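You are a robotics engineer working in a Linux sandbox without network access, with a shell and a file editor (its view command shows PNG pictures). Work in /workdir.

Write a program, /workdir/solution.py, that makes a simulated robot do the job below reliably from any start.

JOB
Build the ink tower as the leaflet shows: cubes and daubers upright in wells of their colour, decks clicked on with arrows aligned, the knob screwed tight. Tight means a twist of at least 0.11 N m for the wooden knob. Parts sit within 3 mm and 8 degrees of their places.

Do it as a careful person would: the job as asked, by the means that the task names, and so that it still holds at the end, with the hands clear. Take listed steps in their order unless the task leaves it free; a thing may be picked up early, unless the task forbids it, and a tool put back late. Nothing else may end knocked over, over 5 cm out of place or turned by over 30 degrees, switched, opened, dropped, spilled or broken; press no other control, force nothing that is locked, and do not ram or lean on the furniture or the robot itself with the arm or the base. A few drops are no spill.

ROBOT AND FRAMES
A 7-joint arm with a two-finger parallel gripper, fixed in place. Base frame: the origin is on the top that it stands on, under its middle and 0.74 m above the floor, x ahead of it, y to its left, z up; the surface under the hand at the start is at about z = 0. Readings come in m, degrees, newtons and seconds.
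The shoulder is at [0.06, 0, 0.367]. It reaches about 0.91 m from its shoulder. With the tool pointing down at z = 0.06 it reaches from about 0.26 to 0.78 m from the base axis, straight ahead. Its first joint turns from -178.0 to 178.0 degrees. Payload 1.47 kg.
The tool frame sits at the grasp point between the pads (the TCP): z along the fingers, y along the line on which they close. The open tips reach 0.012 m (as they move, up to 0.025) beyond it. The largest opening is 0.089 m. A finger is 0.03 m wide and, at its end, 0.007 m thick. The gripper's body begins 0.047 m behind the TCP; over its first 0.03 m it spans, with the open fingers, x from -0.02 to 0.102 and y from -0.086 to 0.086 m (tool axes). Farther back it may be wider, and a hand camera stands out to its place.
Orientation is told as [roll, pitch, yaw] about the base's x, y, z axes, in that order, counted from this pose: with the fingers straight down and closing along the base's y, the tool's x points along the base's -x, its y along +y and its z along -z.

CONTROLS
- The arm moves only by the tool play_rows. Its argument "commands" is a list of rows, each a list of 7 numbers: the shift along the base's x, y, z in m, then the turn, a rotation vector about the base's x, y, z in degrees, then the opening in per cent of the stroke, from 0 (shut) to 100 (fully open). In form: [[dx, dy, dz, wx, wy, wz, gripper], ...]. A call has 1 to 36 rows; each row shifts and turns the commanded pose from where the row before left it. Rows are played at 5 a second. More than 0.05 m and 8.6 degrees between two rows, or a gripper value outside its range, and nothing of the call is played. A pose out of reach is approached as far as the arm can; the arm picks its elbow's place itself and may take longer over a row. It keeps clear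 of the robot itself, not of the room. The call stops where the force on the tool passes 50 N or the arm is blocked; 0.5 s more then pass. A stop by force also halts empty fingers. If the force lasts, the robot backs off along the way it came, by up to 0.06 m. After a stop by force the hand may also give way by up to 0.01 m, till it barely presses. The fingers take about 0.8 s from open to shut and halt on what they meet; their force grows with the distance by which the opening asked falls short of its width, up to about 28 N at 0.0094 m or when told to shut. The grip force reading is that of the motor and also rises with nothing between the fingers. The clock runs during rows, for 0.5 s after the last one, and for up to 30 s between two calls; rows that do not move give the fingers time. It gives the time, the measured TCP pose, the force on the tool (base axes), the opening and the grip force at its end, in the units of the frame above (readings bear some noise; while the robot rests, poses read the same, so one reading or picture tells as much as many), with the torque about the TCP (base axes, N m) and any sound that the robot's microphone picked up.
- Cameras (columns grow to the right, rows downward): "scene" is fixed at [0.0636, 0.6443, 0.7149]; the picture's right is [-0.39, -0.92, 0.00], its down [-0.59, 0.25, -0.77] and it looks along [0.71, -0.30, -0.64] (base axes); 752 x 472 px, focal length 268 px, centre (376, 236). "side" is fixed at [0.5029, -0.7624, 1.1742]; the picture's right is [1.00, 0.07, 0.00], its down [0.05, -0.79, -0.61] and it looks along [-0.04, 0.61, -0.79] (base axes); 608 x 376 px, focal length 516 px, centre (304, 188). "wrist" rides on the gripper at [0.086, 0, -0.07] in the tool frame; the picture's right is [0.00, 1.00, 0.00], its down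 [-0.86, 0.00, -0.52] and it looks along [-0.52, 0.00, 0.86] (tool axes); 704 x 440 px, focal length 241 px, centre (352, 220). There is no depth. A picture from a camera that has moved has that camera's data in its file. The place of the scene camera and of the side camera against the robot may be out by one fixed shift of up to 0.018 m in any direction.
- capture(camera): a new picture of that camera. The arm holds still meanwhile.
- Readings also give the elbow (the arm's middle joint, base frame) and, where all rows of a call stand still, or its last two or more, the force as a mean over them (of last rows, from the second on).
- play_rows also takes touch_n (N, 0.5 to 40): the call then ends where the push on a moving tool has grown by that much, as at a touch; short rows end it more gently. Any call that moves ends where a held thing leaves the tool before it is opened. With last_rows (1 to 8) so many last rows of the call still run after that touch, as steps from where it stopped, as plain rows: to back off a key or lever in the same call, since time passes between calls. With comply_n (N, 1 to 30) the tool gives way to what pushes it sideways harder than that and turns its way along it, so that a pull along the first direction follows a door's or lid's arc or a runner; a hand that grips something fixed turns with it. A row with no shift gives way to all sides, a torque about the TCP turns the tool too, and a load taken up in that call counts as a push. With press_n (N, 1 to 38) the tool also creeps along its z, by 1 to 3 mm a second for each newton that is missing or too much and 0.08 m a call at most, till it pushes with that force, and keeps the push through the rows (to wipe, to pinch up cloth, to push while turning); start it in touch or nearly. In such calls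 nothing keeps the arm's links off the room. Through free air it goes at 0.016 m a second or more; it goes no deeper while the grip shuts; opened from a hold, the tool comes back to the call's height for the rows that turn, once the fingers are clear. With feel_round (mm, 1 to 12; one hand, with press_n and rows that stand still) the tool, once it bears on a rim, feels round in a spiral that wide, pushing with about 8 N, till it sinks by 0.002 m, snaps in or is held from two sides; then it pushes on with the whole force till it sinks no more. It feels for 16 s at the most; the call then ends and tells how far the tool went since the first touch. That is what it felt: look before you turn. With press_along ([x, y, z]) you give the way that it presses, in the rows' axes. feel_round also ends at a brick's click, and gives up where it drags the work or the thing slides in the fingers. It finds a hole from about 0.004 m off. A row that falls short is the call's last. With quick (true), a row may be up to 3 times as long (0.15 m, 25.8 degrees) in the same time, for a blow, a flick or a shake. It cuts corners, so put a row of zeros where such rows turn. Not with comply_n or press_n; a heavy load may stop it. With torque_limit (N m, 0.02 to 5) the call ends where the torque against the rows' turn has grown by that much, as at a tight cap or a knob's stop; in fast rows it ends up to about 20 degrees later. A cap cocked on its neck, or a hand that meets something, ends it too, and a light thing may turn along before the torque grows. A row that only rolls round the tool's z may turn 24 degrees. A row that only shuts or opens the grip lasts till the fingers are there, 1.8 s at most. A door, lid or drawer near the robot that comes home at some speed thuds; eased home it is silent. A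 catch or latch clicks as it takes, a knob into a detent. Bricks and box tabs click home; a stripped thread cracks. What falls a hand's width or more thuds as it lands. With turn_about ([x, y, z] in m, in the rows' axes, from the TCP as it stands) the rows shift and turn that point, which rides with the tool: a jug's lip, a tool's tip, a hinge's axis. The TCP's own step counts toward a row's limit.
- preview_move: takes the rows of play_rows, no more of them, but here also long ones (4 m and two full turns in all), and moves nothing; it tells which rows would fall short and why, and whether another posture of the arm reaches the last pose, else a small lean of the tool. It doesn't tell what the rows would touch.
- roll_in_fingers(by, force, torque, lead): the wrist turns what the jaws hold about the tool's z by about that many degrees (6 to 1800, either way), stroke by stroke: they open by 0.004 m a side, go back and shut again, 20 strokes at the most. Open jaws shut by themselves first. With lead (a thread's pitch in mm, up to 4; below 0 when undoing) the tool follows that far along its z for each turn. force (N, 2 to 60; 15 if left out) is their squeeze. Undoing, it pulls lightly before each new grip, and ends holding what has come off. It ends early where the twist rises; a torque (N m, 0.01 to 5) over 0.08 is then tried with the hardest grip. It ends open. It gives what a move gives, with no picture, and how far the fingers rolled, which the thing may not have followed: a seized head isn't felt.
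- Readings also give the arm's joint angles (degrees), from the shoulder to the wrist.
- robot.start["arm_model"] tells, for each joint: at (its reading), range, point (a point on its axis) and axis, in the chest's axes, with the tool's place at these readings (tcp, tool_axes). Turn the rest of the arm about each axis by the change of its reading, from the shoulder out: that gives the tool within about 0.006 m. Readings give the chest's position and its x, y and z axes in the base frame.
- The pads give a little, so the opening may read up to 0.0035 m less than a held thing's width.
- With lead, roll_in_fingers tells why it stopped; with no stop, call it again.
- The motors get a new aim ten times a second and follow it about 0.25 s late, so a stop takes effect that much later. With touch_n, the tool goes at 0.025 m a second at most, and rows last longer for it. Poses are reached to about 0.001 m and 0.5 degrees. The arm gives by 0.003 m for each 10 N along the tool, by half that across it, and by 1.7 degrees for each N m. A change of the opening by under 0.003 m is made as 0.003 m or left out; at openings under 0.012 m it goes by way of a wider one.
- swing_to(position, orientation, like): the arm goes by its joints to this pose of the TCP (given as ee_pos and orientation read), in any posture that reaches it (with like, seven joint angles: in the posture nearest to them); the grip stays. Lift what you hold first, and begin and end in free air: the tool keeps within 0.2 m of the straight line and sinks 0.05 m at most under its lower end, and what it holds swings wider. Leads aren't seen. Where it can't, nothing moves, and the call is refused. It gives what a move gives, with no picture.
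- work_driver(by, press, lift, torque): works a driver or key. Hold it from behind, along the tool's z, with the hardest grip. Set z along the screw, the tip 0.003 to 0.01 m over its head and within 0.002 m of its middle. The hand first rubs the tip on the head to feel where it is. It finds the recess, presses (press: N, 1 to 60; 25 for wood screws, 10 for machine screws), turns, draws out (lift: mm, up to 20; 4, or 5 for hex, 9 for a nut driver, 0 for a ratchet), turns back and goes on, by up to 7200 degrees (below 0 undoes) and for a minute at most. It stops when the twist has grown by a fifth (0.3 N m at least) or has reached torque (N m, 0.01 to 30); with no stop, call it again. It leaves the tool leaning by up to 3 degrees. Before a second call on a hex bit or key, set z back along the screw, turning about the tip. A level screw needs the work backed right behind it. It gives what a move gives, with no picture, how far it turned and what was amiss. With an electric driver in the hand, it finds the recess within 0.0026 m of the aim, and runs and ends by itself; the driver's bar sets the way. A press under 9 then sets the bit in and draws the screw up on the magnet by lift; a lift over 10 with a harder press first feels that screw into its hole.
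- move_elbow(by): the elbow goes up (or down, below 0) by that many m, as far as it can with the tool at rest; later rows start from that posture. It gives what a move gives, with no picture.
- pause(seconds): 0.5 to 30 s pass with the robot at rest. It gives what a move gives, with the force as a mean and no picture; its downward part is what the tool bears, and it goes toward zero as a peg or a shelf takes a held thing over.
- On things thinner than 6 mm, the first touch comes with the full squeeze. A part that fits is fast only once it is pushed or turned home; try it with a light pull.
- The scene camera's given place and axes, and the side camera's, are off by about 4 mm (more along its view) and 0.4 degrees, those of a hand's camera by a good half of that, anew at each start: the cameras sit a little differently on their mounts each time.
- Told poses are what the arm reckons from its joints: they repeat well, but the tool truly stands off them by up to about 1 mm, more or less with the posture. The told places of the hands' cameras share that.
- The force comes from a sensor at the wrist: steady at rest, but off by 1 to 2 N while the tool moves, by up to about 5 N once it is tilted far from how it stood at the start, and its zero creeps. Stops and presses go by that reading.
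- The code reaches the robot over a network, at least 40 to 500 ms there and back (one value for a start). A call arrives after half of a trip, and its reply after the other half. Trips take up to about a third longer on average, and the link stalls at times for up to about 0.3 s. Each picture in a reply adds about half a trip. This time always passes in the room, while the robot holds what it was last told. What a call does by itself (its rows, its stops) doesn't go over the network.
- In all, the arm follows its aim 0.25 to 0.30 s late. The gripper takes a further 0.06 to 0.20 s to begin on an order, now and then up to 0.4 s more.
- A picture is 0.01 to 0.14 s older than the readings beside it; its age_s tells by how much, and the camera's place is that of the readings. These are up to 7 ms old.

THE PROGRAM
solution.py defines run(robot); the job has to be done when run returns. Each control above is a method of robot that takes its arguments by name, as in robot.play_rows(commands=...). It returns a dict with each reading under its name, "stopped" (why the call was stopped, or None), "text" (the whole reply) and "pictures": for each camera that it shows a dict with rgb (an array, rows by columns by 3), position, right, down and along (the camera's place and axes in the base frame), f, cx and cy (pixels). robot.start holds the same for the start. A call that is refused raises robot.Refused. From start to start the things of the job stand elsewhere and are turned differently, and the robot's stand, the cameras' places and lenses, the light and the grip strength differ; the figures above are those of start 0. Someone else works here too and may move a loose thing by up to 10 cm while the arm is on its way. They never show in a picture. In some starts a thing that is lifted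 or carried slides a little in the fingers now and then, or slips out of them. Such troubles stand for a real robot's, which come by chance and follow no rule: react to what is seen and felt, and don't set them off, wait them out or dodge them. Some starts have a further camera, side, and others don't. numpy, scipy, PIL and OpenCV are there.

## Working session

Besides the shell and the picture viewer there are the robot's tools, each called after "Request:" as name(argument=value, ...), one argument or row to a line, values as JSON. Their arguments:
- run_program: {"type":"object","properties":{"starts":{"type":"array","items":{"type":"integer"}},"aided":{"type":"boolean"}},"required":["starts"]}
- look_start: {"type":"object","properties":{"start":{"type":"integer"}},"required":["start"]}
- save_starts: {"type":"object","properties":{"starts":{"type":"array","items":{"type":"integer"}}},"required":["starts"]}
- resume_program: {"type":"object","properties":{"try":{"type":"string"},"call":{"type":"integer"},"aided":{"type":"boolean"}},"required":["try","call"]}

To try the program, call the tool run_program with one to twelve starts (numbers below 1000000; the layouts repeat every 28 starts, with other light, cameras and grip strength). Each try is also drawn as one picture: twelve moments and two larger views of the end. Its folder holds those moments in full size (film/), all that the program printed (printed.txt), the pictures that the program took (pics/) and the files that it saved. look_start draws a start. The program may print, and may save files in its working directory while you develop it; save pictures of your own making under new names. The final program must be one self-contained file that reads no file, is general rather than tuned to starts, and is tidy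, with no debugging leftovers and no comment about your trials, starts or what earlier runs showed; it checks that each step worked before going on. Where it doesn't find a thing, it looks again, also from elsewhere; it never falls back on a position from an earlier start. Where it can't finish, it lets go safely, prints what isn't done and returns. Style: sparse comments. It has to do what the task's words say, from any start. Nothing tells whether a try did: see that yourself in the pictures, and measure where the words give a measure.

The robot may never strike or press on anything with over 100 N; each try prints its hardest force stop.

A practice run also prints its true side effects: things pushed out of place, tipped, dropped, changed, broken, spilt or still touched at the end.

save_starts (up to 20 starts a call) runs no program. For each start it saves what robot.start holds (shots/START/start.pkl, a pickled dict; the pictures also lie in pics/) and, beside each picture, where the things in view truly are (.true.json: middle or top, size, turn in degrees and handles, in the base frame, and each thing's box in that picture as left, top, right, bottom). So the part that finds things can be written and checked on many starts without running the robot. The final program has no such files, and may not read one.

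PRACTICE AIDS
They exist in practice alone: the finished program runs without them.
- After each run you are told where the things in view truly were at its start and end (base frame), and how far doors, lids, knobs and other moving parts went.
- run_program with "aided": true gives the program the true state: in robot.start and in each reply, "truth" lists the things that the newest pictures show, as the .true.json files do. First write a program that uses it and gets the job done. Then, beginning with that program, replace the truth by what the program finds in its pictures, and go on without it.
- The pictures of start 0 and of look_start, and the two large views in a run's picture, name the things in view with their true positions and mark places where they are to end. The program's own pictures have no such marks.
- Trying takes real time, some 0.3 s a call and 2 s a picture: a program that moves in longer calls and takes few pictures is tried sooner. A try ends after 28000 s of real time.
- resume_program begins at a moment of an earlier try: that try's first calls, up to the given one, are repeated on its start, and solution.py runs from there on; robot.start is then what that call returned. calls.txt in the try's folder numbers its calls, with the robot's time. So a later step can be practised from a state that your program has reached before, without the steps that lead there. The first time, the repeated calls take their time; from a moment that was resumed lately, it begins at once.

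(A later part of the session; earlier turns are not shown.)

```bash
cd /workdir; wc -l src/*.py dev/*.py; cat src/a_head.py src/b_arm.py
```

```text
    73 src/a_head.py
   109 src/b_arm.py
   150 src/c_models.py
   273 src/d_vision.py
   200 src/e_scene.py
   369 src/f_motion.py
   534 src/g_job.py
    91 dev/ba.py
    24 dev/col.py
    38 dev/dl.py
   101 dev/geo.py
     7 dev/h1.py
    18 dev/h2.py
     8 dev/h3.py
    11 dev/k1.py
     9 dev/k2.py
    23 dev/k3.py
    45 dev/p1.py
    20 dev/p2.py
    18 dev/p3.py
    11 dev/q1.py
    20 dev/q2.py
    19 dev/q3.py
    15 dev/q4.py
    15 dev/q5.py
    27 dev/rec.py
    13 dev/rect.py
    31 dev/rect2.py
    17 dev/replay.py
     7 dev/show.py
    17 dev/st.py
    32 dev/t1.py
   119 dev/t2.py
    40 dev/tail.py
    29 dev/v1.py
    32 dev/v2.py
    23 dev/v3.py
    24 dev/v4.py
  2612 total
"""Builds the ink tower: cubes, decks, daubers and knob, in the leaflet's order.

Parts are found by matching solid models to the pictures, the hand camera is calibrated
on the tower base, and each step is checked by touch and by sight. Lengths are in metres.
"""
import copy
from collections import namedtuple

import cv2
import numpy as np
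from scipy.spatial.transform import Rotation

MM = 0.001
UP = np.array([0.0, 0.0, 1.0])


class Trouble(Exception):
    """A step did not work out."""


class HemmedIn(Trouble):
    """The hand cannot get at a part."""


# ---------------------------------------------------------------- poses

def turn(axis, degrees):
    """Rotation matrices about x (0), y (1) or z (2)."""
    a = np.radians(degrees)
    i, j = (axis + 1) % 3, (axis + 2) % 3
    rot = np.zeros(np.shape(a) + (3, 3))
    rot[..., axis, axis] = 1
    rot[..., i, i] = rot[..., j, j] = np.cos(a)
    rot[..., j, i] = np.sin(a)
    rot[..., i, j] = -np.sin(a)
    return rot


def pose(position=(0, 0, 0), rot=np.eye(3)):
    t = np.eye(4)
    t[:3, :3], t[:3, 3] = rot, position
    return t


def inverse(t):
    return pose(-t[:3, :3].T @ t[:3, 3], t[:3, :3].T)


def apply(t, points):
    return np.asarray(points) @ t[:3, :3].T + t[:3, 3]


def shifted(t, shift):
    return pose(t[:3, 3] + shift, t[:3, :3])


def twist(v):
    """The pose of a shift and a rotation vector."""
    return pose(v[:3], Rotation.from_rotvec(v[3:]).as_matrix())


def heading(v):
    return np.degrees(np.arctan2(v[1], v[0]))


def wrap(degrees, period=360):
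    return (degrees + period / 2) % period - period / 2


def norm(v):
    return np.linalg.norm(v, axis=-1)


# ---------------------------------------------------------------- arm and hand

DOWN = np.diag([-1.0, 1.0, -1.0])
SHOULDER = np.array([0.06, 0.0, 0.367])
UPPER_ARM = np.array([0.0525, 0.0, 0.293])
FOREARM = np.array([-0.0775, 0.0, 0.3425])
WRIST = np.array([-0.076, 0.0, 0.2468])
FLANGE = np.diag([-1.0, -1.0, 1.0])
JOINT_MIN = np.array([-175, -116, -175, -3, -175, -95, -175])
JOINT_MAX = np.array([175, 118, 175, 181, 175, 178, 175])
STROKE = 0.0889
CAMERA_MOUNT = pose((0.0856, 0, -0.0701), turn(1, -31.1) @ turn(2, 90))


def tool_pose(position, yaw, tilt=0.0):
    """Fingers down, leaning by tilt about the line on which they close."""
    return pose(position, turn(2, yaw) @ turn(1, tilt) @ DOWN)


def tip_reach(opening):
    return np.sqrt(0.055 ** 2 - (opening / 2 - 0.009) ** 2) - 0.030


def hand_spheres(opening):
    """Rows of x, y, z, radius in the tool frame."""
    tip, half = tip_reach(opening), opening / 2
    balls = [(0, 0, -0.06, 0.02), (0, 0, -0.085, 0.028), (0, 0, -0.145, 0.04),
             (0.07, 0, -0.11, 0.013), (0.05, 0, -0.135, 0.013)]
    for s in (-1, 1):
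        balls += [(0, s * 0.035, -0.062, 0.02), (0, s * 0.027, -0.088, 0.028),
                  (0, s * 0.01, -0.115, 0.038), (-0.035, s * 0.015, -0.1, 0.02),
                  (-0.035, s * 0.015, -0.125, 0.02), (0.09, s * 0.008, -0.08, 0.022),
                  (0, s * (half + 0.026), tip - 0.068, 0.016)]
        for x in (-0.008, 0.008):
            balls += [(x, s * (half + 0.011), tip - 0.046, 0.01)]
        for x in (-0.012, -0.004, 0.004, 0.012):
            balls += [(x, s * (half + r), tip - z, r) for z, r in
                      ((0.0035, 0.0035), (0.01, 0.0035), (0.019, 0.005), (0.028, 0.005))]
    return np.array(balls)


def arm_frames(q):
    """For postures in rows: the links' spheres, and the tool's rotations and places."""
    r3 = turn(2, q[:, 0]) @ turn(1, q[:, 1]) @ turn(2, q[:, 2])
    r4 = r3 @ turn(1, q[:, 3])
    r6 = r4 @ turn(2, q[:, 4]) @ turn(1, q[:, 5])
    elbow = SHOULDER + r3 @ UPPER_ARM
    wrist = elbow + r4 @ FOREARM
    links = [SHOULDER + r3 @ (0, 0, z) for z in (0.08, 0.16, 0.24)] + [elbow]
    links += [elbow + r4 @ (-0.0775, 0, z) for z in (0.06, 0.13, 0.2, 0.27)] + [wrist]
    links += [wrist + r6 @ (-0.076, 0, z) for z in (-0.01, 0.055)]
    return np.stack(links, 1), r6 @ turn(2, q[:, 6]) @ FLANGE, wrist + r6 @ WRIST


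LINK_RADII = np.array([0.06, 0.055, 0.055, 0.07, 0.05, 0.045, 0.045, 0.045, 0.055, 0.05, 0.045])


def postures(tool, q7=np.arange(-174.0, 175.0, 1.5)):
    """Joint angles that reach a tool pose with the wrist not flipped, for these values of the last joint."""
    r6 = tool[:3, :3] @ FLANGE @ turn(2, -q7)
    back = SHOULDER - tool[:3, 3] + r6 @ WRIST
    upper, fore = norm(UPPER_ARM), norm(FOREARM)
    bend = (norm(back) ** 2 - upper ** 2 - fore ** 2) / (2 * upper * fore)
    straight = heading(UPPER_ARM[[2, 0]]) - heading(FOREARM[[2, 0]])
    q4 = straight + np.degrees(np.arccos(np.clip(bend, -1, 1)))
    v4 = -(turn(1, -q4) @ UPPER_ARM + FOREARM)
    v6 = np.einsum('nji,nj->ni', r6, back)
    sine = -v6[:, 1] / v4[:, 0]
    cosine = np.sqrt(np.clip(1 - sine ** 2, 0, 1))
    q5 = np.degrees(np.arctan2(sine, cosine))
    q6 = wrap(np.degrees(np.arctan2(v4[:, 0] * cosine, v4[:, 2]) - np.arctan2(v6[:, 0], v6[:, 2])))
    r3 = r6 @ turn(1, -q6) @ turn(2, -q5) @ turn(1, -q4)
    found = []
    for s in (1, -1):
        q1 = np.degrees(np.arctan2(s * r3[:, 1, 2], s * r3[:, 0, 2]))
        q2 = s * np.degrees(np.arccos(np.clip(r3[:, 2, 2], -1, 1)))
        q3 = np.degrees(np.arctan2(s * r3[:, 2, 1], -s * r3[:, 2, 0]))
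        found.append(np.c_[q1, q2, q3, q4, q5, q6, q7][(abs(bend) < 1) & (abs(sine) < 1)])
    q = np.vstack(found)
    return q[((q > JOINT_MIN + 2) & (q < JOINT_MAX - 2)).all(1)]


def box_distance(points, low, high):
    d = np.maximum(np.subtract(low, points), np.subtract(points, high))
    return norm(np.maximum(d, 0)) + np.minimum(d.max(-1), 0)


def stand_distance(points):
    """Distance from the robot's own plate, foot and column."""
    plate = box_distance(points, (-0.22, -0.128, 0.066), (0.136, 0.222, 0.1))
    foot = np.hypot(np.maximum(norm(points[..., :2]) - 0.115, 0), np.maximum(points[..., 2] - 0.07, 0))
    column = box_distance(points, (0.06, 0, 0.1), SHOULDER) - 0.06
    return np.minimum(np.minimum(plate, foot), column)


def self_clearance(links, rot, tcp):
    """Clearance of postures from the robot itself."""
    head = np.array([(0, 0, -0.13), (0.09, 0, -0.08), (0, 0, -0.06)])
    hand = tcp[:, None] + np.einsum('nij,kj->nki', rot, head)
    outer = np.concatenate([links[:, 6:], hand], 1)
    radii = np.r_[LINK_RADII[6:], 0.045, 0.025, 0.03]
    stand = (stand_distance(outer) - radii).min(1)
    upper = norm(outer[:, 1:, None] - links[:, None, :3]) - radii[1:, None] - LINK_RADII[:3]
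    fore = norm(hand[:, :, None] - links[:, None, 5:8]) - radii[-3:, None] - LINK_RADII[5:8]
    mast = (norm(links[..., :2] - (-0.14, 0.15)) - 0.035 - LINK_RADII).min(1)
    behind = (links[..., 0] - LINK_RADII + 0.23).min(1)
    return np.min([stand, upper.min((1, 2)), fore.min((1, 2)), mast, behind], 0)
```

```bash
cd /workdir; cat src/c_models.py src/d_vision.py
```

```text
# ---------------------------------------------------------------- models of the parts

COLOURS = {
    'pink': (228, 150, 178), 'orange': (228, 165, 98), 'red': (222, 64, 60),
    'purple': (128, 72, 152), 'yellow': (236, 222, 80), 'green': (100, 165, 68),
    'teal': (48, 165, 165), 'blue': (72, 108, 192), 'wood': (228, 192, 130),
    'white': (224, 221, 215), 'grey': (160, 157, 155), 'black': (52, 48, 44),
    'table': (208, 192, 155)}
INKS = list(COLOURS)[:8]
CORNERS = np.array([(-1, -1), (1, -1), (1, 1), (-1, 1)])
WELL_PITCH = 0.029


def rectangle(half_x, half_y=None, centre=(0, 0)):
    return CORNERS * (half_x, half_y or half_x) + np.array(centre)


def rounded(half, radius):
    a = np.radians(np.arange(4)[:, None] * 90 + (180, 225, 270))
    return (CORNERS[:, None] * (half - radius) + radius * np.stack([np.cos(a), np.sin(a)], -1)).reshape(-1, 2)


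def circle(radius, centre=(0, 0), sides=20):
    a = np.arange(sides) * 2 * np.pi / sides
    return radius * (1 + 3.3 / sides ** 2) * np.c_[np.cos(a), np.sin(a)] + centre


class Solid:
    """A convex slab between two heights, perhaps tapered or with a hole; given in mm."""

    def __init__(self, outline, z0, z1, colour, hole=None, taper=1.0, pale=0.0, sharp=True):
        self.name = colour
        self.colour = np.multiply(COLOURS[colour], 1 - pale) + 255 * pale
        self.walls, points, tangents = [], [], []
        for ring in [outline] + ([] if hole is None else [hole]):
            low = np.c_[ring, np.full(len(ring), z0)] * MM
            high = np.c_[ring * taper, np.full(len(ring), z1)] * MM
            normals = np.cross(np.roll(low, -1, 0) - low, high - low)
            normals /= norm(normals)[:, None]
            self.walls.append(np.c_[normals, (normals * low).sum(1)])
            lines = [(high, np.roll(high, -1, 0))]
            if z1 - z0 > 0.5:
                lines += [(low, np.roll(low, -1, 0)), (low, high)]
            for a, b in (pair for starts, ends in lines for pair in zip(starts, ends)):
                count = max(1, int(norm(b - a) / 0.002))
                points.append(a + (b - a) * ((np.arange(count) + 0.5) / count)[:, None])
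                tangents.append(np.tile((b - a) / norm(b - a), (count, 1)))
        self.walls[0] = np.vstack([self.walls[0], (0, 0, 1, z1 * MM), (0, 0, -1, -z0 * MM)])
        points, tangents = np.vstack(points), np.vstack(tangents)
        self.low, self.high = points.min(0), points.max(0)
        self.edges = np.c_[points, tangents][:len(points) if sharp else 0]

    def moved(self, shift, sharp):
        twin = copy.copy(self)
        twin.walls = [np.c_[w[:, :3], w[:, 3] + w[:, :3] @ shift] for w in self.walls]
        twin.low, twin.high = self.low + shift, self.high + shift
        twin.edges = (self.edges + np.r_[shift, 0, 0, 0])[:None if sharp else 0]
        return twin

    def cast(self, origin, rays):
        """Where rays enter (inf if they miss), and the normals there."""
        spans = []
        for planes in self.walls:
            slope = rays @ planes[:, :3].T
            t = (planes[:, 3] - planes[:, :3] @ origin) / np.where(slope == 0, 1e-12, slope)
            spans.append((np.where(slope < 0, t, -np.inf), np.where(slope < 0, np.inf, t)))
        enter, leave = spans[0][0].max(1), spans[0][1].min(1)
        normal = self.walls[0][spans[0][0].argmax(1), :3]
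        if len(spans) > 1:
            wall = spans[1][1].min(1)
            hollow = (spans[1][0].max(1) < enter) & (enter < wall)
            enter = np.where(hollow, wall, enter)
            normal[hollow] = -self.walls[1][spans[1][1].argmin(1)[hollow], :3]
        return np.where((enter < leave) & (enter > 0), enter, np.inf), normal


class Model:
    def __init__(self, solids, inks=()):
        self.solids, self.inks = solids, inks
        self.edges = np.vstack([s.edges for s in solids])
        self.low = np.min([s.low for s in solids], 0)
        self.high = np.max([s.high for s in solids], 0)
        self.centre, self.radius = (self.low + self.high) / 2, norm(self.high - self.low) / 2

    def plus(self, other, shift):
        """This model with another on it; only the topmost deck's edges are kept for measuring."""
        deck = len(other.inks) > 1
        solids = [s.moved(np.zeros(3), not deck) for s in self.solids]
        return Model(solids + [s.moved(shift, deck) for s in other.solids], other.inks if deck else self.inks)

    def distance(self, points):
        """A lower bound of the distance from the model."""
        return np.min([(points @ s.walls[0][:, :3].T - s.walls[0][:, 3]).max(-1) for s in self.solids], 0)


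def cube_model(ink):
    return Model([Solid(rounded(15.8, 2.4), 0, 10.5, 'black'), Solid(rounded(16, 2.4), 10.5, 18.1, ink),
                  Solid(rounded(15.8, 2.4), 18.1, 20.8, 'black'),
                  Solid(rectangle(14.5), 20.8, 20.85, ink, sharp=False),
                  Solid(rectangle(13.5), 20.85, 20.9, 'white', sharp=False),
                  Solid(circle(13.15), 20.9, 20.95, ink, pale=0.1)], [ink])


def dauber_model(ink):
    return Model([Solid(circle(8.75), 0, 30.6, ink), Solid(circle(7.8), 30.6, 35.6, ink, pale=0.2),
                  Solid(circle(7.8), 35.6, 40, ink, taper=0.52, pale=0.2)], [ink])


def knob_model():
    return Model([Solid(circle(8.7), 0, 11, 'wood'), Solid(circle(9.5), 11, 14, 'wood', taper=15 / 9.5),
                  Solid(circle(15), 14, 25, 'wood'), Solid(circle(15), 25, 29, 'wood', taper=0.67)], ['wood'])


def deck_model(inks, floor, post, top, round_wells=False):
    solids = [Solid(rounded(50.8, 4), floor - 5, floor, 'white'),
              Solid(np.array([(0, -49.5), (7.3, -34), (-7.3, -34)]), floor, floor + 0.2, 'black'),
              Solid(rectangle(8.8), floor, post, 'white')]
    if floor > 5:
        solids.append(Solid(rounded(60, 8), 0, floor - 5, 'grey', sharp=False))
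    solids.append(Solid(circle(4), post, top, 'grey') if round_wells else Solid(rectangle(5, 3.5), post, top, 'white'))
    for ink, at in zip(inks, CORNERS * WELL_PITCH / MM):
        if round_wells:
            solids.append(Solid(circle(13, at), floor, floor + 9, ink, hole=circle(9.7, at)))
        else:
            solids.append(Solid(rectangle(19.45, None, at), floor, floor + 5.9, ink, hole=rectangle(16.7, None, at)))
    return Model(solids, inks)


def backdrop_model():
    """The leaflet and the wall behind it: x leads back from the leaflet's foot, y is up."""
    return Model([Solid(np.array([(0, 0), (200, 0), (200, 270), (140, 270)]), -212, 212, 'white', sharp=False),
                  Solid(rectangle(150, 500, (350, 500)), -1000, 1000, 'white', sharp=False)])


def stand_model():
    return Model([Solid(rectangle(178, 175, (-42, 47)), 66, 100, 'black', sharp=False),
                  Solid(circle(112), 0, 66, 'black', sharp=False),
                  Solid(circle(62, (60, 0)), 100, 400, 'white', sharp=False)])


def hand_model(opening):
    """What the gripper hides from its camera, in the tool frame."""
    tip, half = tip_reach(opening) / MM, opening / MM / 2
    solids = [Solid(rectangle(26, 70), -120, -41, 'black')]
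    for s in (-1, 1):
        solids += [Solid(rectangle(17.5, 6.5, (0, s * (half + 6.5))), tip - 45, tip + 2, 'black'),
                   Solid(rectangle(20, 24, (0, s * (half + 25))), tip - 80, tip - 33, 'black')]
    return Model(solids)


# ---------------------------------------------------------------- pictures

def features(rgb):
    """Two colour contrasts and a little of the brightness."""
    r, g, b = np.moveaxis(np.asarray(rgb, np.float32), -1, 0)
    total = r + g + b + 90
    return np.stack([1.6 * (r - g) / total, (r + g - 2 * b) / (2 * total), 0.14 * np.log(total)], -1)


def hue_of(rgb):
    r, g, b = np.moveaxis(np.asarray(rgb, float), -1, 0)
    return np.degrees(np.arctan2(3 ** 0.5 * (g - b), 2 * r - g - b))


def chroma(rgb):
    return (rgb - np.mean(rgb, -1, keepdims=True)) / (np.max(rgb, -1, keepdims=True) + 5)


def blur(image, sigma):
    return cv2.GaussianBlur(image, (0, 0), sigma)


def sample(image, pixels):
    at = (pixels - 0.5).astype(np.float32)
    return cv2.remap(image, at[..., 0], at[..., 1], cv2.INTER_LINEAR, borderMode=cv2.BORDER_REPLICATE)


class View:
    """A picture from the hand with its camera's pose, its lighting, and what the hand hides in it."""

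    def __init__(self, picture, tool, correction=np.eye(4), opening=STROKE):
        self.told = tool @ CAMERA_MOUNT
        self.camera = self.told @ correction
        self.f, self.centre = picture['f'], np.array([picture['cx'], picture['cy']])
        self.rgb = picture['rgb'].astype(np.float32)
        self.size = np.array(self.rgb.shape[1::-1])
        self.hand = [(hand_model(opening), tool)]
        self.measure_light()

    def measure_light(self):
        """The table top is the reference for colour and brightness."""
        small = cv2.resize(self.rgb, tuple(self.size // 4), interpolation=cv2.INTER_AREA)
        pixels = np.stack(np.meshgrid(*(np.arange(n) * 4 + 2.0 for n in self.size // 4)), -1)
        near = norm(self.ground(pixels)[..., :2] - (0.2, 0)) < 0.8
        value, hue = small.max(-1), hue_of(small)
        vivid = 1 - small.min(-1) / (value + 1)
        tan = near & (hue > 22) & (hue < 68) & (vivid > 0.13) & (vivid < 0.52) & (value > 80)
        if tan.sum() < 100:
            tan = value >= np.median(value)
        unclipped = tan & (value < 250)
        typical = np.median(small[unclipped if unclipped.sum() > 200 else tan], 0)
        balance = typical / COLOURS['table']
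        self.balance = balance / balance.mean()
        off = norm((features(small) - features(typical))[..., :2])
        weight = np.float32(tan & (off < np.where(value < 250, 0.035, 0.07)))[..., None] + 1e-9
        local = blur(small * weight, 5) + 0.02 * blur(small * weight, 20) + 1e-4 * typical
        local /= (blur(weight, 5) + 0.02 * blur(weight, 20) + 1e-4)[..., None]
        self.table = cv2.resize(local.astype(np.float32), tuple(self.size))
        self.contrast = features(self.rgb) - features(self.table)
        hidden = self.cast([], pixels.reshape(-1, 2))[2].reshape(value.shape) == 'hand'
        self.free = cv2.resize((~hidden).astype(np.float32), tuple(self.size))

    def lit(self, colours, pixel):
        """How model colours should look near a pixel."""
        table = sample(self.table, np.reshape(pixel, (1, 1, 2)))[0, 0]
        gain = self.balance * table[2] / self.balance[2] / COLOURS['table'][2]
        return np.minimum(np.asarray(colours) * gain, 255), table

    def project(self, points):
        c = apply(inverse(self.camera), points)
        return c[..., :2] / np.maximum(c[..., 2:], 1e-3) * self.f + self.centre, c[..., 2]

    def rays(self, pixels):
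        flat = (pixels - self.centre) / self.f
        return flat @ self.camera[:3, :2].T + self.camera[:3, 2]

    def ground(self, pixels, height=0.0):
        rays = self.rays(pixels)
        return self.camera[:3, 3] + rays * (height - self.camera[2, 3]) / np.minimum(rays[..., 2:], -1e-3)

    def inside(self, pixels, margin=0):
        return ((pixels > margin) & (pixels < self.size - margin)).all(-1)

    def cast(self, bodies, pixels):
        """Depth, colour, colour name and body number of what lies at these pixels."""
        rays = self.rays(pixels)
        unit = rays / norm(rays)[:, None]
        depth, colour = np.full(len(rays), np.inf), np.tile(np.float32(COLOURS['table']), (len(rays), 1))
        name, owner = np.full(len(rays), 'table', 'U6'), np.full(len(rays), -1)
        for k, (model, t) in enumerate(bodies + self.hand):
            towards = apply(t, model.centre) - self.camera[:3, 3]
            near = np.flatnonzero(towards @ towards - (unit @ towards) ** 2 < model.radius ** 2)
            if not len(near):
                continue
            origin, local = apply(inverse(t), self.camera[:3, 3]), rays[near] @ t[:3, :3]
            for solid in model.solids:
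                enter, normal = solid.cast(origin, local)
                first = enter < depth[near]
                i = near[first]
                depth[i], owner[i], name[i] = enter[first], k, solid.name if k < len(bodies) else 'hand'
                colour[i] = solid.colour * (0.7 + 0.3 * normal[first] @ t[2, :3])[:, None]
        return depth, colour, name, owner

    def sees(self, model, t):
        """The share of a body's corners that lie in the open part of the picture."""
        box = np.where(np.indices((2, 2, 2)).reshape(3, -1).T, model.high, model.low)
        pixels, depth = self.project(apply(t, box))
        return np.mean((depth > 0.03) * self.inside(pixels) * sample(self.free, pixels[None])[0])

    def seeds(self, model, others, count):
        """Places on the table where the picture shows the model's colours."""
        grid = np.stack(np.meshgrid(*(np.arange(n) * 2 + 1.0 for n in self.size // 2)), -1)
        rgb = cv2.resize(self.rgb, tuple(self.size // 2), interpolation=cv2.INTER_AREA) / self.balance
        hue, vivid = hue_of(rgb), (rgb.max(-1) - rgb.min(-1)) / (rgb.max(-1) + 30)
        differs = np.minimum(norm(sample(self.contrast, grid)[..., :2]) / 0.07, 1) ** 2
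        deck = len(model.inks) > 1
        height = model.solids[-1].high[2] if deck else 0.017
        scale = model.radius * self.f / max(self.camera[2, 3] - height, 0.1) / 2
        points = self.ground(grid, height)
        level = sample(self.free, grid) * (norm(points[..., :2] - SHOULDER[:2]) < 1)
        for ink in model.inks:
            width = 10 if ink in ('wood', 'orange', 'yellow') else 22
            like = np.exp(-(wrap(hue - hue_of(COLOURS[ink])) / width) ** 2) * np.minimum(vivid / 0.25, 1) * differs
            level *= blur(np.float32(like), max(0.8, scale * (0.4 if deck else 0.2))) ** (1 / len(model.inks))
        span = 2 * int(max(2, scale * 0.4)) + 1
        peaks = (level >= cv2.dilate(level, np.ones((span, span)))) & (level > (0.003 if deck else 0.08))
        order = np.argsort(-level[peaks])
        unclaimed = self.cast(others, grid[peaks][order])[3] < 0
        return points[peaks][order][unclaimed][:count]

    def paleness(self, points):
        """1 where the picture is white at these points, -1 where it shows bare table."""
        pixels, depth = self.project(points)
        seen = (depth > 0.05) * self.inside(pixels, 2) * (sample(self.free, pixels) > 0.99)
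        rgb, contrast = sample(self.rgb, pixels) / self.balance, sample(self.contrast, pixels)
        white = (rgb.min(-1) > 0.86 * rgb.max(-1)) & (contrast[..., 2] > -0.08)
        return seen * np.where(white, 1.0, -1.0 * (norm(contrast[..., :2]) < 0.03))

    def match(self, model, poses, reach=0.0, others=()):
        """The best of these poses, each slid over the picture by up to reach, with its score."""
        middle, depth = self.project(apply(poses[0], model.centre))
        if depth < 0.03 or not self.inside(middle, -20):
            return None, poses[0]
        size = model.radius * self.f / depth * norm(self.rays(middle)) ** 0.7
        step = max(1.0, size / (26 if len(model.inks) > 1 else 14))
        half, slide = int(size / step * 1.1) + 2, int(np.ceil(reach * self.f / depth / step))
        offsets = np.arange(-half - slide, half + slide + 1) * step
        grid = middle + np.stack(np.meshgrid(offsets, offsets), -1)
        inner = grid[slide:slide + 2 * half + 1, slide:slide + 2 * half + 1]
        valid = self.inside(grid) * np.float32(self.cast(list(others), grid.reshape(-1, 2))[0] > depth - model.radius * 0.5).reshape(grid.shape[:2])
        soft = 1.3 if len(poses) > 1 and len(model.inks) > 1 else 0.8
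        seen = blur(sample(blur(self.contrast, 0.4 * step), grid) * valid[..., None], soft * 0.8)
        best = None, poses[0]
        for t in poses:
            _, colour, _, owner = self.cast([(model, t)] + list(others), inner.reshape(-1, 2))
            mine = (owner == 0).reshape(inner.shape[:2])
            colour, table = self.lit(colour, middle)
            drawn = blur(np.float32((features(colour) - features(table)).reshape(*mine.shape, 3) * mine[..., None]), soft)
            area = cv2.dilate(np.float32(mine), np.ones((5, 5))) * np.float32(owner <= 0).reshape(mine.shape)
            energy = (drawn ** 2).sum(-1) * area
            shown = cv2.matchTemplate(valid, energy, cv2.TM_CCORR)
            both = cv2.matchTemplate(seen, drawn * area[..., None], cv2.TM_CCORR)
            score = 2 * both / (shown + cv2.matchTemplate((seen ** 2).sum(-1), area, cv2.TM_CCORR) + 1e-6)
            score[shown <= 0.4 * energy.sum()] = -1
            row, col = np.unravel_index(score.argmax(), score.shape)
            if score[row, col] > (-1 if best[0] is None else best[0]):
                centre = apply(t, model.centre)
                moved = self.ground(middle + step * np.array([col - slide, row - slide]), centre[2])
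                best = float(score[row, col]), shifted(t, moved - centre if slide else 0)
        return best

    def ink_at(self, model, t, others, choices):
        """Which of these inks a one-coloured part shows."""
        middle, depth = self.project(apply(t, model.centre))
        offsets = np.linspace(-1, 1, 31) * model.radius * self.f / depth
        grid = (middle + np.stack(np.meshgrid(offsets, offsets), -1)).reshape(-1, 2)
        _, _, name, owner = self.cast([(model, t)] + list(others), grid)
        grid = grid[(owner == 0) & (name == model.inks[0]) & self.inside(grid)]
        if len(grid) < 5:
            return None
        rgb = sample(self.rgb, grid[None])[0] / self.balance
        apart = norm(chroma(rgb) - chroma(COLOURS['table']))
        seen = rgb[apart >= np.median(apart)].mean(0)
        return min(choices, key=lambda ink: abs(wrap(hue_of(seen) - hue_of(COLOURS[ink]))) / 80
                   + abs(norm(chroma(seen)) - norm(chroma(COLOURS[ink]))))

    def outline(self, model, t, others):
        """Edge points of a model that should show, their normals and colour steps."""
        points = apply(t, model.edges[:, :3])
        pixels, depth = self.project(points)
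        along = self.project(points + 1e-4 * model.edges[:, 3:] @ t[:3, :3].T)[0] - pixels
        normal = along[:, ::-1] * (-1, 1) / (norm(along)[:, None] + 1e-9)
        bodies = [(model, t)] + list(others)
        i = np.flatnonzero(self.inside(pixels, 5) & (depth > 0.02))
        i = i[self.cast(bodies, pixels[i])[0] > depth[i] - 0.0007]
        sides = [self.cast(bodies, pixels[i] + s * normal[i]) for s in (-1.2, -0.15, 0.15, 1.2)]
        step = sides[3][1] - sides[0][1]
        keep = (sides[1][2] != sides[2][2]) & (sides[0][2] == sides[1][2]) & (sides[2][2] == sides[3][2])
        keep &= (sides[0][2] != 'hand') & (sides[3][2] != 'hand') & (norm(step) > 25)
        return model.edges[i[keep], :3], normal[i[keep]], step[keep]

    def find_edges(self, points, normal, step, reach):
        """The pixels near these points where the picture makes such a step, and which were found."""
        pixels = self.project(points)[0]
        offsets = np.arange(-reach - 1, reach + 1.01, 0.25)
        profile = sample(self.rgb, pixels[:, None] + normal[:, None] * offsets[:, None]) / self.balance
        wanted = step - 0.7 * step.mean(1, keepdims=True)
        level = np.einsum('nsc,nc->ns', profile, wanted) / (step * wanted).sum(1, keepdims=True)
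        rise = level[:, 6:] - level[:, :-6]
        k = rise[:, 1:-1].argmax(1) + 1
        before, peak, after = (rise[np.arange(len(k)), k + d] for d in (-1, 0, 1))
        found = (peak >= before) & (peak >= after) & (peak > 0.2)
        shift = offsets[3:-3][k] + 0.125 * (before - after) / np.minimum(before - 2 * peak + after, -1e-6)
        return pixels + normal * (shift * found)[:, None], found

    def residuals(self, points, normal, target):
        """Pixel errors across the edges, and their gradients with the points."""
        pixels, depth = self.project(points)
        slope = np.c_[normal * self.f, -(normal * (pixels - self.centre)).sum(1)] / depth[:, None]
        return ((target - pixels) * normal).sum(1), slope @ self.camera[:3, :3].T

    def fit(self, model, guess, spread, others=(), axes=np.eye(3), reaches=(4, 3, 2, 1.5)):
        """Refine a pose; spread is its freedom in mm and degrees along and about the axes."""
        spread = np.maximum(np.r_[np.multiply(spread[:3], MM), np.radians(spread[3:])], 1e-7)
        pivot = pose(apply(guess, model.centre), axes)
        t, v, share = guess, np.zeros(6), 0.0
        for reach in reaches:
            local, normal, step = self.outline(model, t, others)
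            if len(local) < 10:
                return t, 0.0
            target, found = self.find_edges(apply(t, local), normal, step, reach)
            for _ in range(4):
                points = apply(t, local)
                error, slope = self.residuals(points, normal, target)
                jac = np.c_[slope @ axes, np.cross(points - apply(t, model.centre), slope) @ axes]
                weight = found / (1 + (error / (0.3 * reach)) ** 2)
                v += np.linalg.solve(jac.T * weight @ jac + np.diag(spread ** -2.0),
                                     jac.T @ (weight * error) - v / spread ** 2)
                t = pivot @ twist(v) @ inverse(pivot) @ guess
            share = np.mean(found & (abs(error) < 0.9))
        return t, share


def calibrate(views, model, t):
    """The hand camera's offset from its told pose, from several views of the tower base."""
    offset, drift = np.zeros(6), np.zeros((len(views), 3))
    spread = np.r_[0.003, 0.003, 0.006, np.radians([0.4] * 3), 1, 1, 1, [0.0002] * drift.size]
    for reach in (5, 4, 3, 2, 1.5, 1.5):
        rows, errors = [], []
        for k, view in enumerate(views):
            view.camera = shifted(view.told @ twist(offset), drift[k])
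            local, normal, step = view.outline(model, t, [])
            if len(local) < 10:
                continue
            points = apply(t, local)
            target, found = view.find_edges(points, normal, step, reach)
            error, slope = view.residuals(points, normal, target)
            axes, eye = view.camera[:3, :3], view.camera[:3, 3]
            jac = np.zeros((len(points), len(spread)))
            jac[:, :9] = np.c_[-slope @ axes, -np.cross(points - eye, slope) @ axes,
                               slope[:, :2], np.cross(points - t[:3, 3], slope)[:, 2]]
            jac[:, 9 + 3 * k:12 + 3 * k] = -slope
            weight = found / np.sqrt(1 + (error / (0.4 * reach)) ** 2)
            rows.append(jac * weight[:, None])
            errors.append(error * weight)
        rows.append(np.diag(1 / spread))
        errors.append(-np.r_[offset, 0, 0, 0, drift.ravel()] / spread)
        v = np.linalg.lstsq(np.vstack(rows), np.concatenate(errors), rcond=None)[0]
        offset, drift = offset + v[:6], drift + v[9:].reshape(-1, 3)
        t = pose(t[:3, 3] + (v[6], v[7], 0), turn(2, np.degrees(v[8])) @ t[:3, :3])
    return twist(offset), t
```

```bash
cd /workdir; cat src/e_scene.py
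```

```text
# ---------------------------------------------------------------- the things on the table

# width: between the fingers; tips: the fingertips' height in an upright grip; lowest: that of a
# leaning finger's corner; depth: how far the part sinks into its place; repeat: its symmetry in degrees;
# inks: the colours it comes in; leans: the ways in which it can lie.
Kind = namedtuple('Kind', 'name width tips lowest depth repeat inks leans')
CUBE = Kind('cube', 0.032, 0.0085, 0.003, 0.006, 90, INKS, (0, 90, 180))
DAUBER = Kind('dauber', 0.0177, 0.013, 0.003, 0.009, 0, ['pink', 'red', 'green', 'blue'], (0, 90))
KNOB = Kind('knob', 0.03, 0.012, 0.003, 0.009, 0, ['wood'], (0, 90, 180))
DECK = Kind('deck', 0.018, 0.02, 0.015, 0.008, 360, None, (0,))


def yaw_of(t):
    """The heading of a standing or a fallen part."""
    return heading(t[:3, 2 if abs(t[2, 2]) < 0.7 else 0])


class Part:
    """A part, its pose if known, and the place in the tower where it belongs."""

    def __init__(self, name, kind, model, place=None):
        self.name, self.kind, self.model, self.place = name, kind, model, place
        self.pose = None
        self.last_seen = None

    def resting(self, point, lean, yaw):
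        """The pose on the table at a point: upright (0), on its side (90) or on its head (180)."""
        rot = turn(2, yaw) @ turn(1, lean)
        middle = rot @ self.model.centre
        height = -(self.model.edges[:, :3] @ rot[2]).min() if lean else 0.0
        return pose((point[0] - middle[0], point[1] - middle[1], height), rot)

    def yaws(self, lean):
        return np.arange(0, 360 if lean == 90 else self.kind.repeat or 1, 15)

    def lean(self):
        return np.degrees(np.arccos(np.clip(self.pose[2, 2], -1, 1)))

    def middle(self):
        return apply(self.pose, self.model.centre)

    def spheres(self):
        """Rows of x, y, z, radius that stand in for the part while it is carried."""
        low, high = self.model.low, self.model.high
        counts = (np.ceil((high - low)[:2] / 0.03) + 1).astype(int)
        return np.array([(x, y, 0.003, 0.003) for x in np.linspace(low[0] + 0.003, high[0] - 0.003, counts[0])
                         for y in np.linspace(low[1] + 0.003, high[1] - 0.003, counts[1])])


def tower_parts():
    """The base, and the other parts in the leaflet's order."""
    base = Part('tower base', DECK._replace(tips=0.03, lowest=0.025), deck_model(['pink', 'orange', 'red', 'purple'], 15, 51, 59))
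    middle = Part('cube deck', DECK, deck_model(['yellow', 'green', 'teal', 'blue'], 5, 41, 49), UP * 0.051)
    top = Part('dauber deck', DECK._replace(tips=0.028), deck_model(DAUBER.inks, 5, 56, 66, True), UP * 0.092)
    knob = Part('knob', KNOB, knob_model(), UP * 0.149)
    parts = []
    for level, floor, kind, model, above in ((base, 0.015, CUBE, cube_model, middle), (middle, 0.056, CUBE, cube_model, top),
                                             (top, 0.097, DAUBER, dauber_model, knob)):
        parts += [Part(f'{ink} {kind.name}', kind, model(ink), np.r_[corner * WELL_PITCH, floor])
                  for ink, corner in zip(level.model.inks, CORNERS)] + [above]
    return base, parts


def find_leaflet(views):
    """The pose of the backdrop: a white board whose foot and sides border on bare table."""
    cell = 0.005
    grid = SHOULDER * (1, 1, 0) + np.stack([*np.meshgrid(*[np.arange(-1, 1, cell)] * 2), np.zeros((400, 400))], -1)
    ground, raised = (np.float32(np.clip(sum(v.paleness(grid + UP * z) for v in views), -1, 1)) for z in (0, 0.03))
    near = np.stack(np.meshgrid(*[np.arange(-56, 57) * cell] * 2), -1)
    best = -np.inf, None
    for yaw in np.arange(0, 360, 2.0):
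        back, side = np.moveaxis(near @ turn(2, yaw)[:2, :2], -1, 0)
        foot = np.sign(back) * (abs(back) < 0.025) * (abs(side) < 0.21)
        ends = np.sign(0.21 - abs(side)) * (abs(back - 0.016) < 0.015) * (abs(abs(side) - 0.21) < 0.05)
        score = sum(cv2.filter2D(layer, -1, np.float32(kernel / abs(kernel).sum()))
                    for layer, kernel in ((ground, foot), (raised, ends)))
        score[grid[..., :2] @ turn(2, yaw)[:2, 0] < 0.15] = -np.inf
        at = np.unravel_index(score.argmax(), score.shape)
        if score[at] > best[0]:
            best = score[at], pose(grid[at], turn(2, yaw) @ turn(0, 90))
    return best[1]


class Scene:
    """What is known to stand where."""

    def __init__(self):
        self.tower, self.loose = tower_parts()
        self.stand = stand_model(), np.eye(4)
        self.backdrop = []

    def bodies(self, *skip):
        return [(p.model, p.pose) for p in [self.tower] + self.loose
                if p.pose is not None and p not in skip] + self.backdrop

    def occluders(self, *skip):
        return self.bodies(*skip) + [self.stand]

    def missing(self):
        return [p for p in [self.tower] + self.loose if p.pose is None]

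    def distance(self, points, *skip):
        """How far these points are from the known things, up to 0.1 m."""
        nearest = np.full(points.shape[:-1], 0.1)
        for model, t in self.bodies(*skip):
            near = norm(points - apply(t, model.centre)) < model.radius + 0.1
            if near.any():
                nearest[near] = np.minimum(nearest[near], model.distance(apply(inverse(t), points[near])))
        return nearest

    def build_in(self, part):
        tower, free = self.tower, part.place[2] + 0.024
        self.loose.remove(part)
        tower.model, tower.kind = tower.model.plus(part.model, part.place), tower.kind._replace(tips=free, lowest=free)

    def at_turn_of(self, part):
        """The scene as it will be when a part is due."""
        scene = copy.copy(self)
        scene.tower, scene.loose = copy.copy(self.tower), list(self.loose)
        while scene.loose[0] is not part:
            scene.build_in(scene.loose[0])
        return scene

    def identify(self, part, view, poses, reach):
        """The best pose of a part near these, its likeness, and the share of its edges that show."""
        model, others = part.model, self.occluders(part)
        score, t = view.match(model, poses, reach, others)
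        if score is None or score < 0.3:
            return t, score, 0.0
        if part.kind.name == 'deck' and len(poses) > 1:
            t = view.match(model, [t @ pose(rot=turn(2, yaw)) for yaw in (-5, 0, 5)], 0.005, others)[1]
        free_yaw = part.kind.repeat or abs(t[2, 2]) < 0.5
        t, share = view.fit(model, t, (5, 5, 0, 0, 0, 8 if free_yaw else 0), others, reaches=(3, 2, 1.5))
        score = view.match(model, [t], 0, others)[0]
        if part.kind.inks and view.ink_at(model, t, others, part.kind.inks) != model.inks[0]:
            return t, 0.0, 0.0
        return t, score, share

    def vacant(self, part, t):
        """Whether a part could be there, given the other things."""
        middle = apply(t, part.model.centre) * (1, 1, 0) + UP * 0.004
        radius = min(part.model.high[0], 0.045) - 0.005
        return self.distance(middle[None], part)[0] > radius and stand_distance(middle) > radius

    def candidates(self, part, views):
        """Rated poses of a part, the rating being its likeness in the two best views."""
        deck, found, tried = part.kind.name == 'deck', [], []
        others = self.occluders(part)
        seeds = [(view, point) for view in views for point in view.seeds(part.model, others, 2 if deck else 4)]
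        for view, point in sorted(seeds, key=lambda seed: norm(seed[0].camera[:3, 3] - seed[1])):
            if any(norm(point[:2] - p) < part.model.high[0] + 0.005 for p in tried):
                continue
            for lean in (0,) if part.last_seen is None else part.kind.leans:
                poses = [part.resting(point, lean, yaw) for yaw in part.yaws(lean)]
                t, score, share = self.identify(part, view, poses, 0.03 if deck else 0.015)
                if score is None or score < 0.55 or not self.vacant(part, t):
                    continue
                tried.append(apply(t, part.model.centre)[:2])
                scores = [v.match(part.model, [t], 0.008, others)[0] for v in views
                          if v is not view and v.sees(part.model, t) > 0.7]
                second = max([s for s in scores if s is not None], default=score - 0.05)
                found.append(((score + second) / 2 + 0.15 * (share - 0.6), part, t))
        return found

    def find(self, parts, views):
        """Search whole pictures for parts, the large ones first; tells which were found."""
        found = []
        for kinds in (['deck'], ['cube'], ['dauber', 'knob']):
            rated = [c for p in parts if p.kind.name in kinds for c in self.candidates(p, views)]
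            for rating, part, t in sorted(rated, key=lambda c: -c[0]):
                if rating > (0.68 if kinds == ['deck'] else 0.7) and part not in found and self.vacant(part, t):
                    part.pose = part.last_seen = t
                    found.append(part)
                    LOG('      found', part.name, '%.2f' % rating, t[:3, 3], 'lean %.0f' % part.lean()) if len(views) < 4 or rating < .8 else 0  #D
        return found

    def confirm(self, part, view, reach=0.008):
        """Refine a part's pose: True if it shows there, False if it doesn't, None if out of sight."""
        if view.sees(part.model, part.pose) < 0.45:
            return None
        t, score, share = self.identify(part, view, [part.pose], reach)
        LOG('      confirm', part.name, 'score %.2f share %.2f' % (score or -1, share), (t - part.pose)[:2, 3] * 1000) if (score or 0) + 0.4 * share < 0.95 else 0  #D
        if score is None:
            return None
        if score + 0.4 * share < 0.82:
            return False
        part.pose = part.last_seen = t
        return True

    def update(self, view, around, *skip):
        """Check the things near a point, and find those that are no longer where they were."""
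        near = [p for p in [self.tower] + self.loose
                if p.pose is not None and p not in skip and norm(p.pose[:2, 3] - around[:2]) < 0.2]
        measured = self.tower.pose
        doubtful = [p for p in near if self.confirm(p, view) is False]
        self.find(doubtful + self.missing(), [view])
        if measured is not None and norm((self.tower.pose - measured)[:3, 3]) < 0.005:
            self.tower.pose = measured
```

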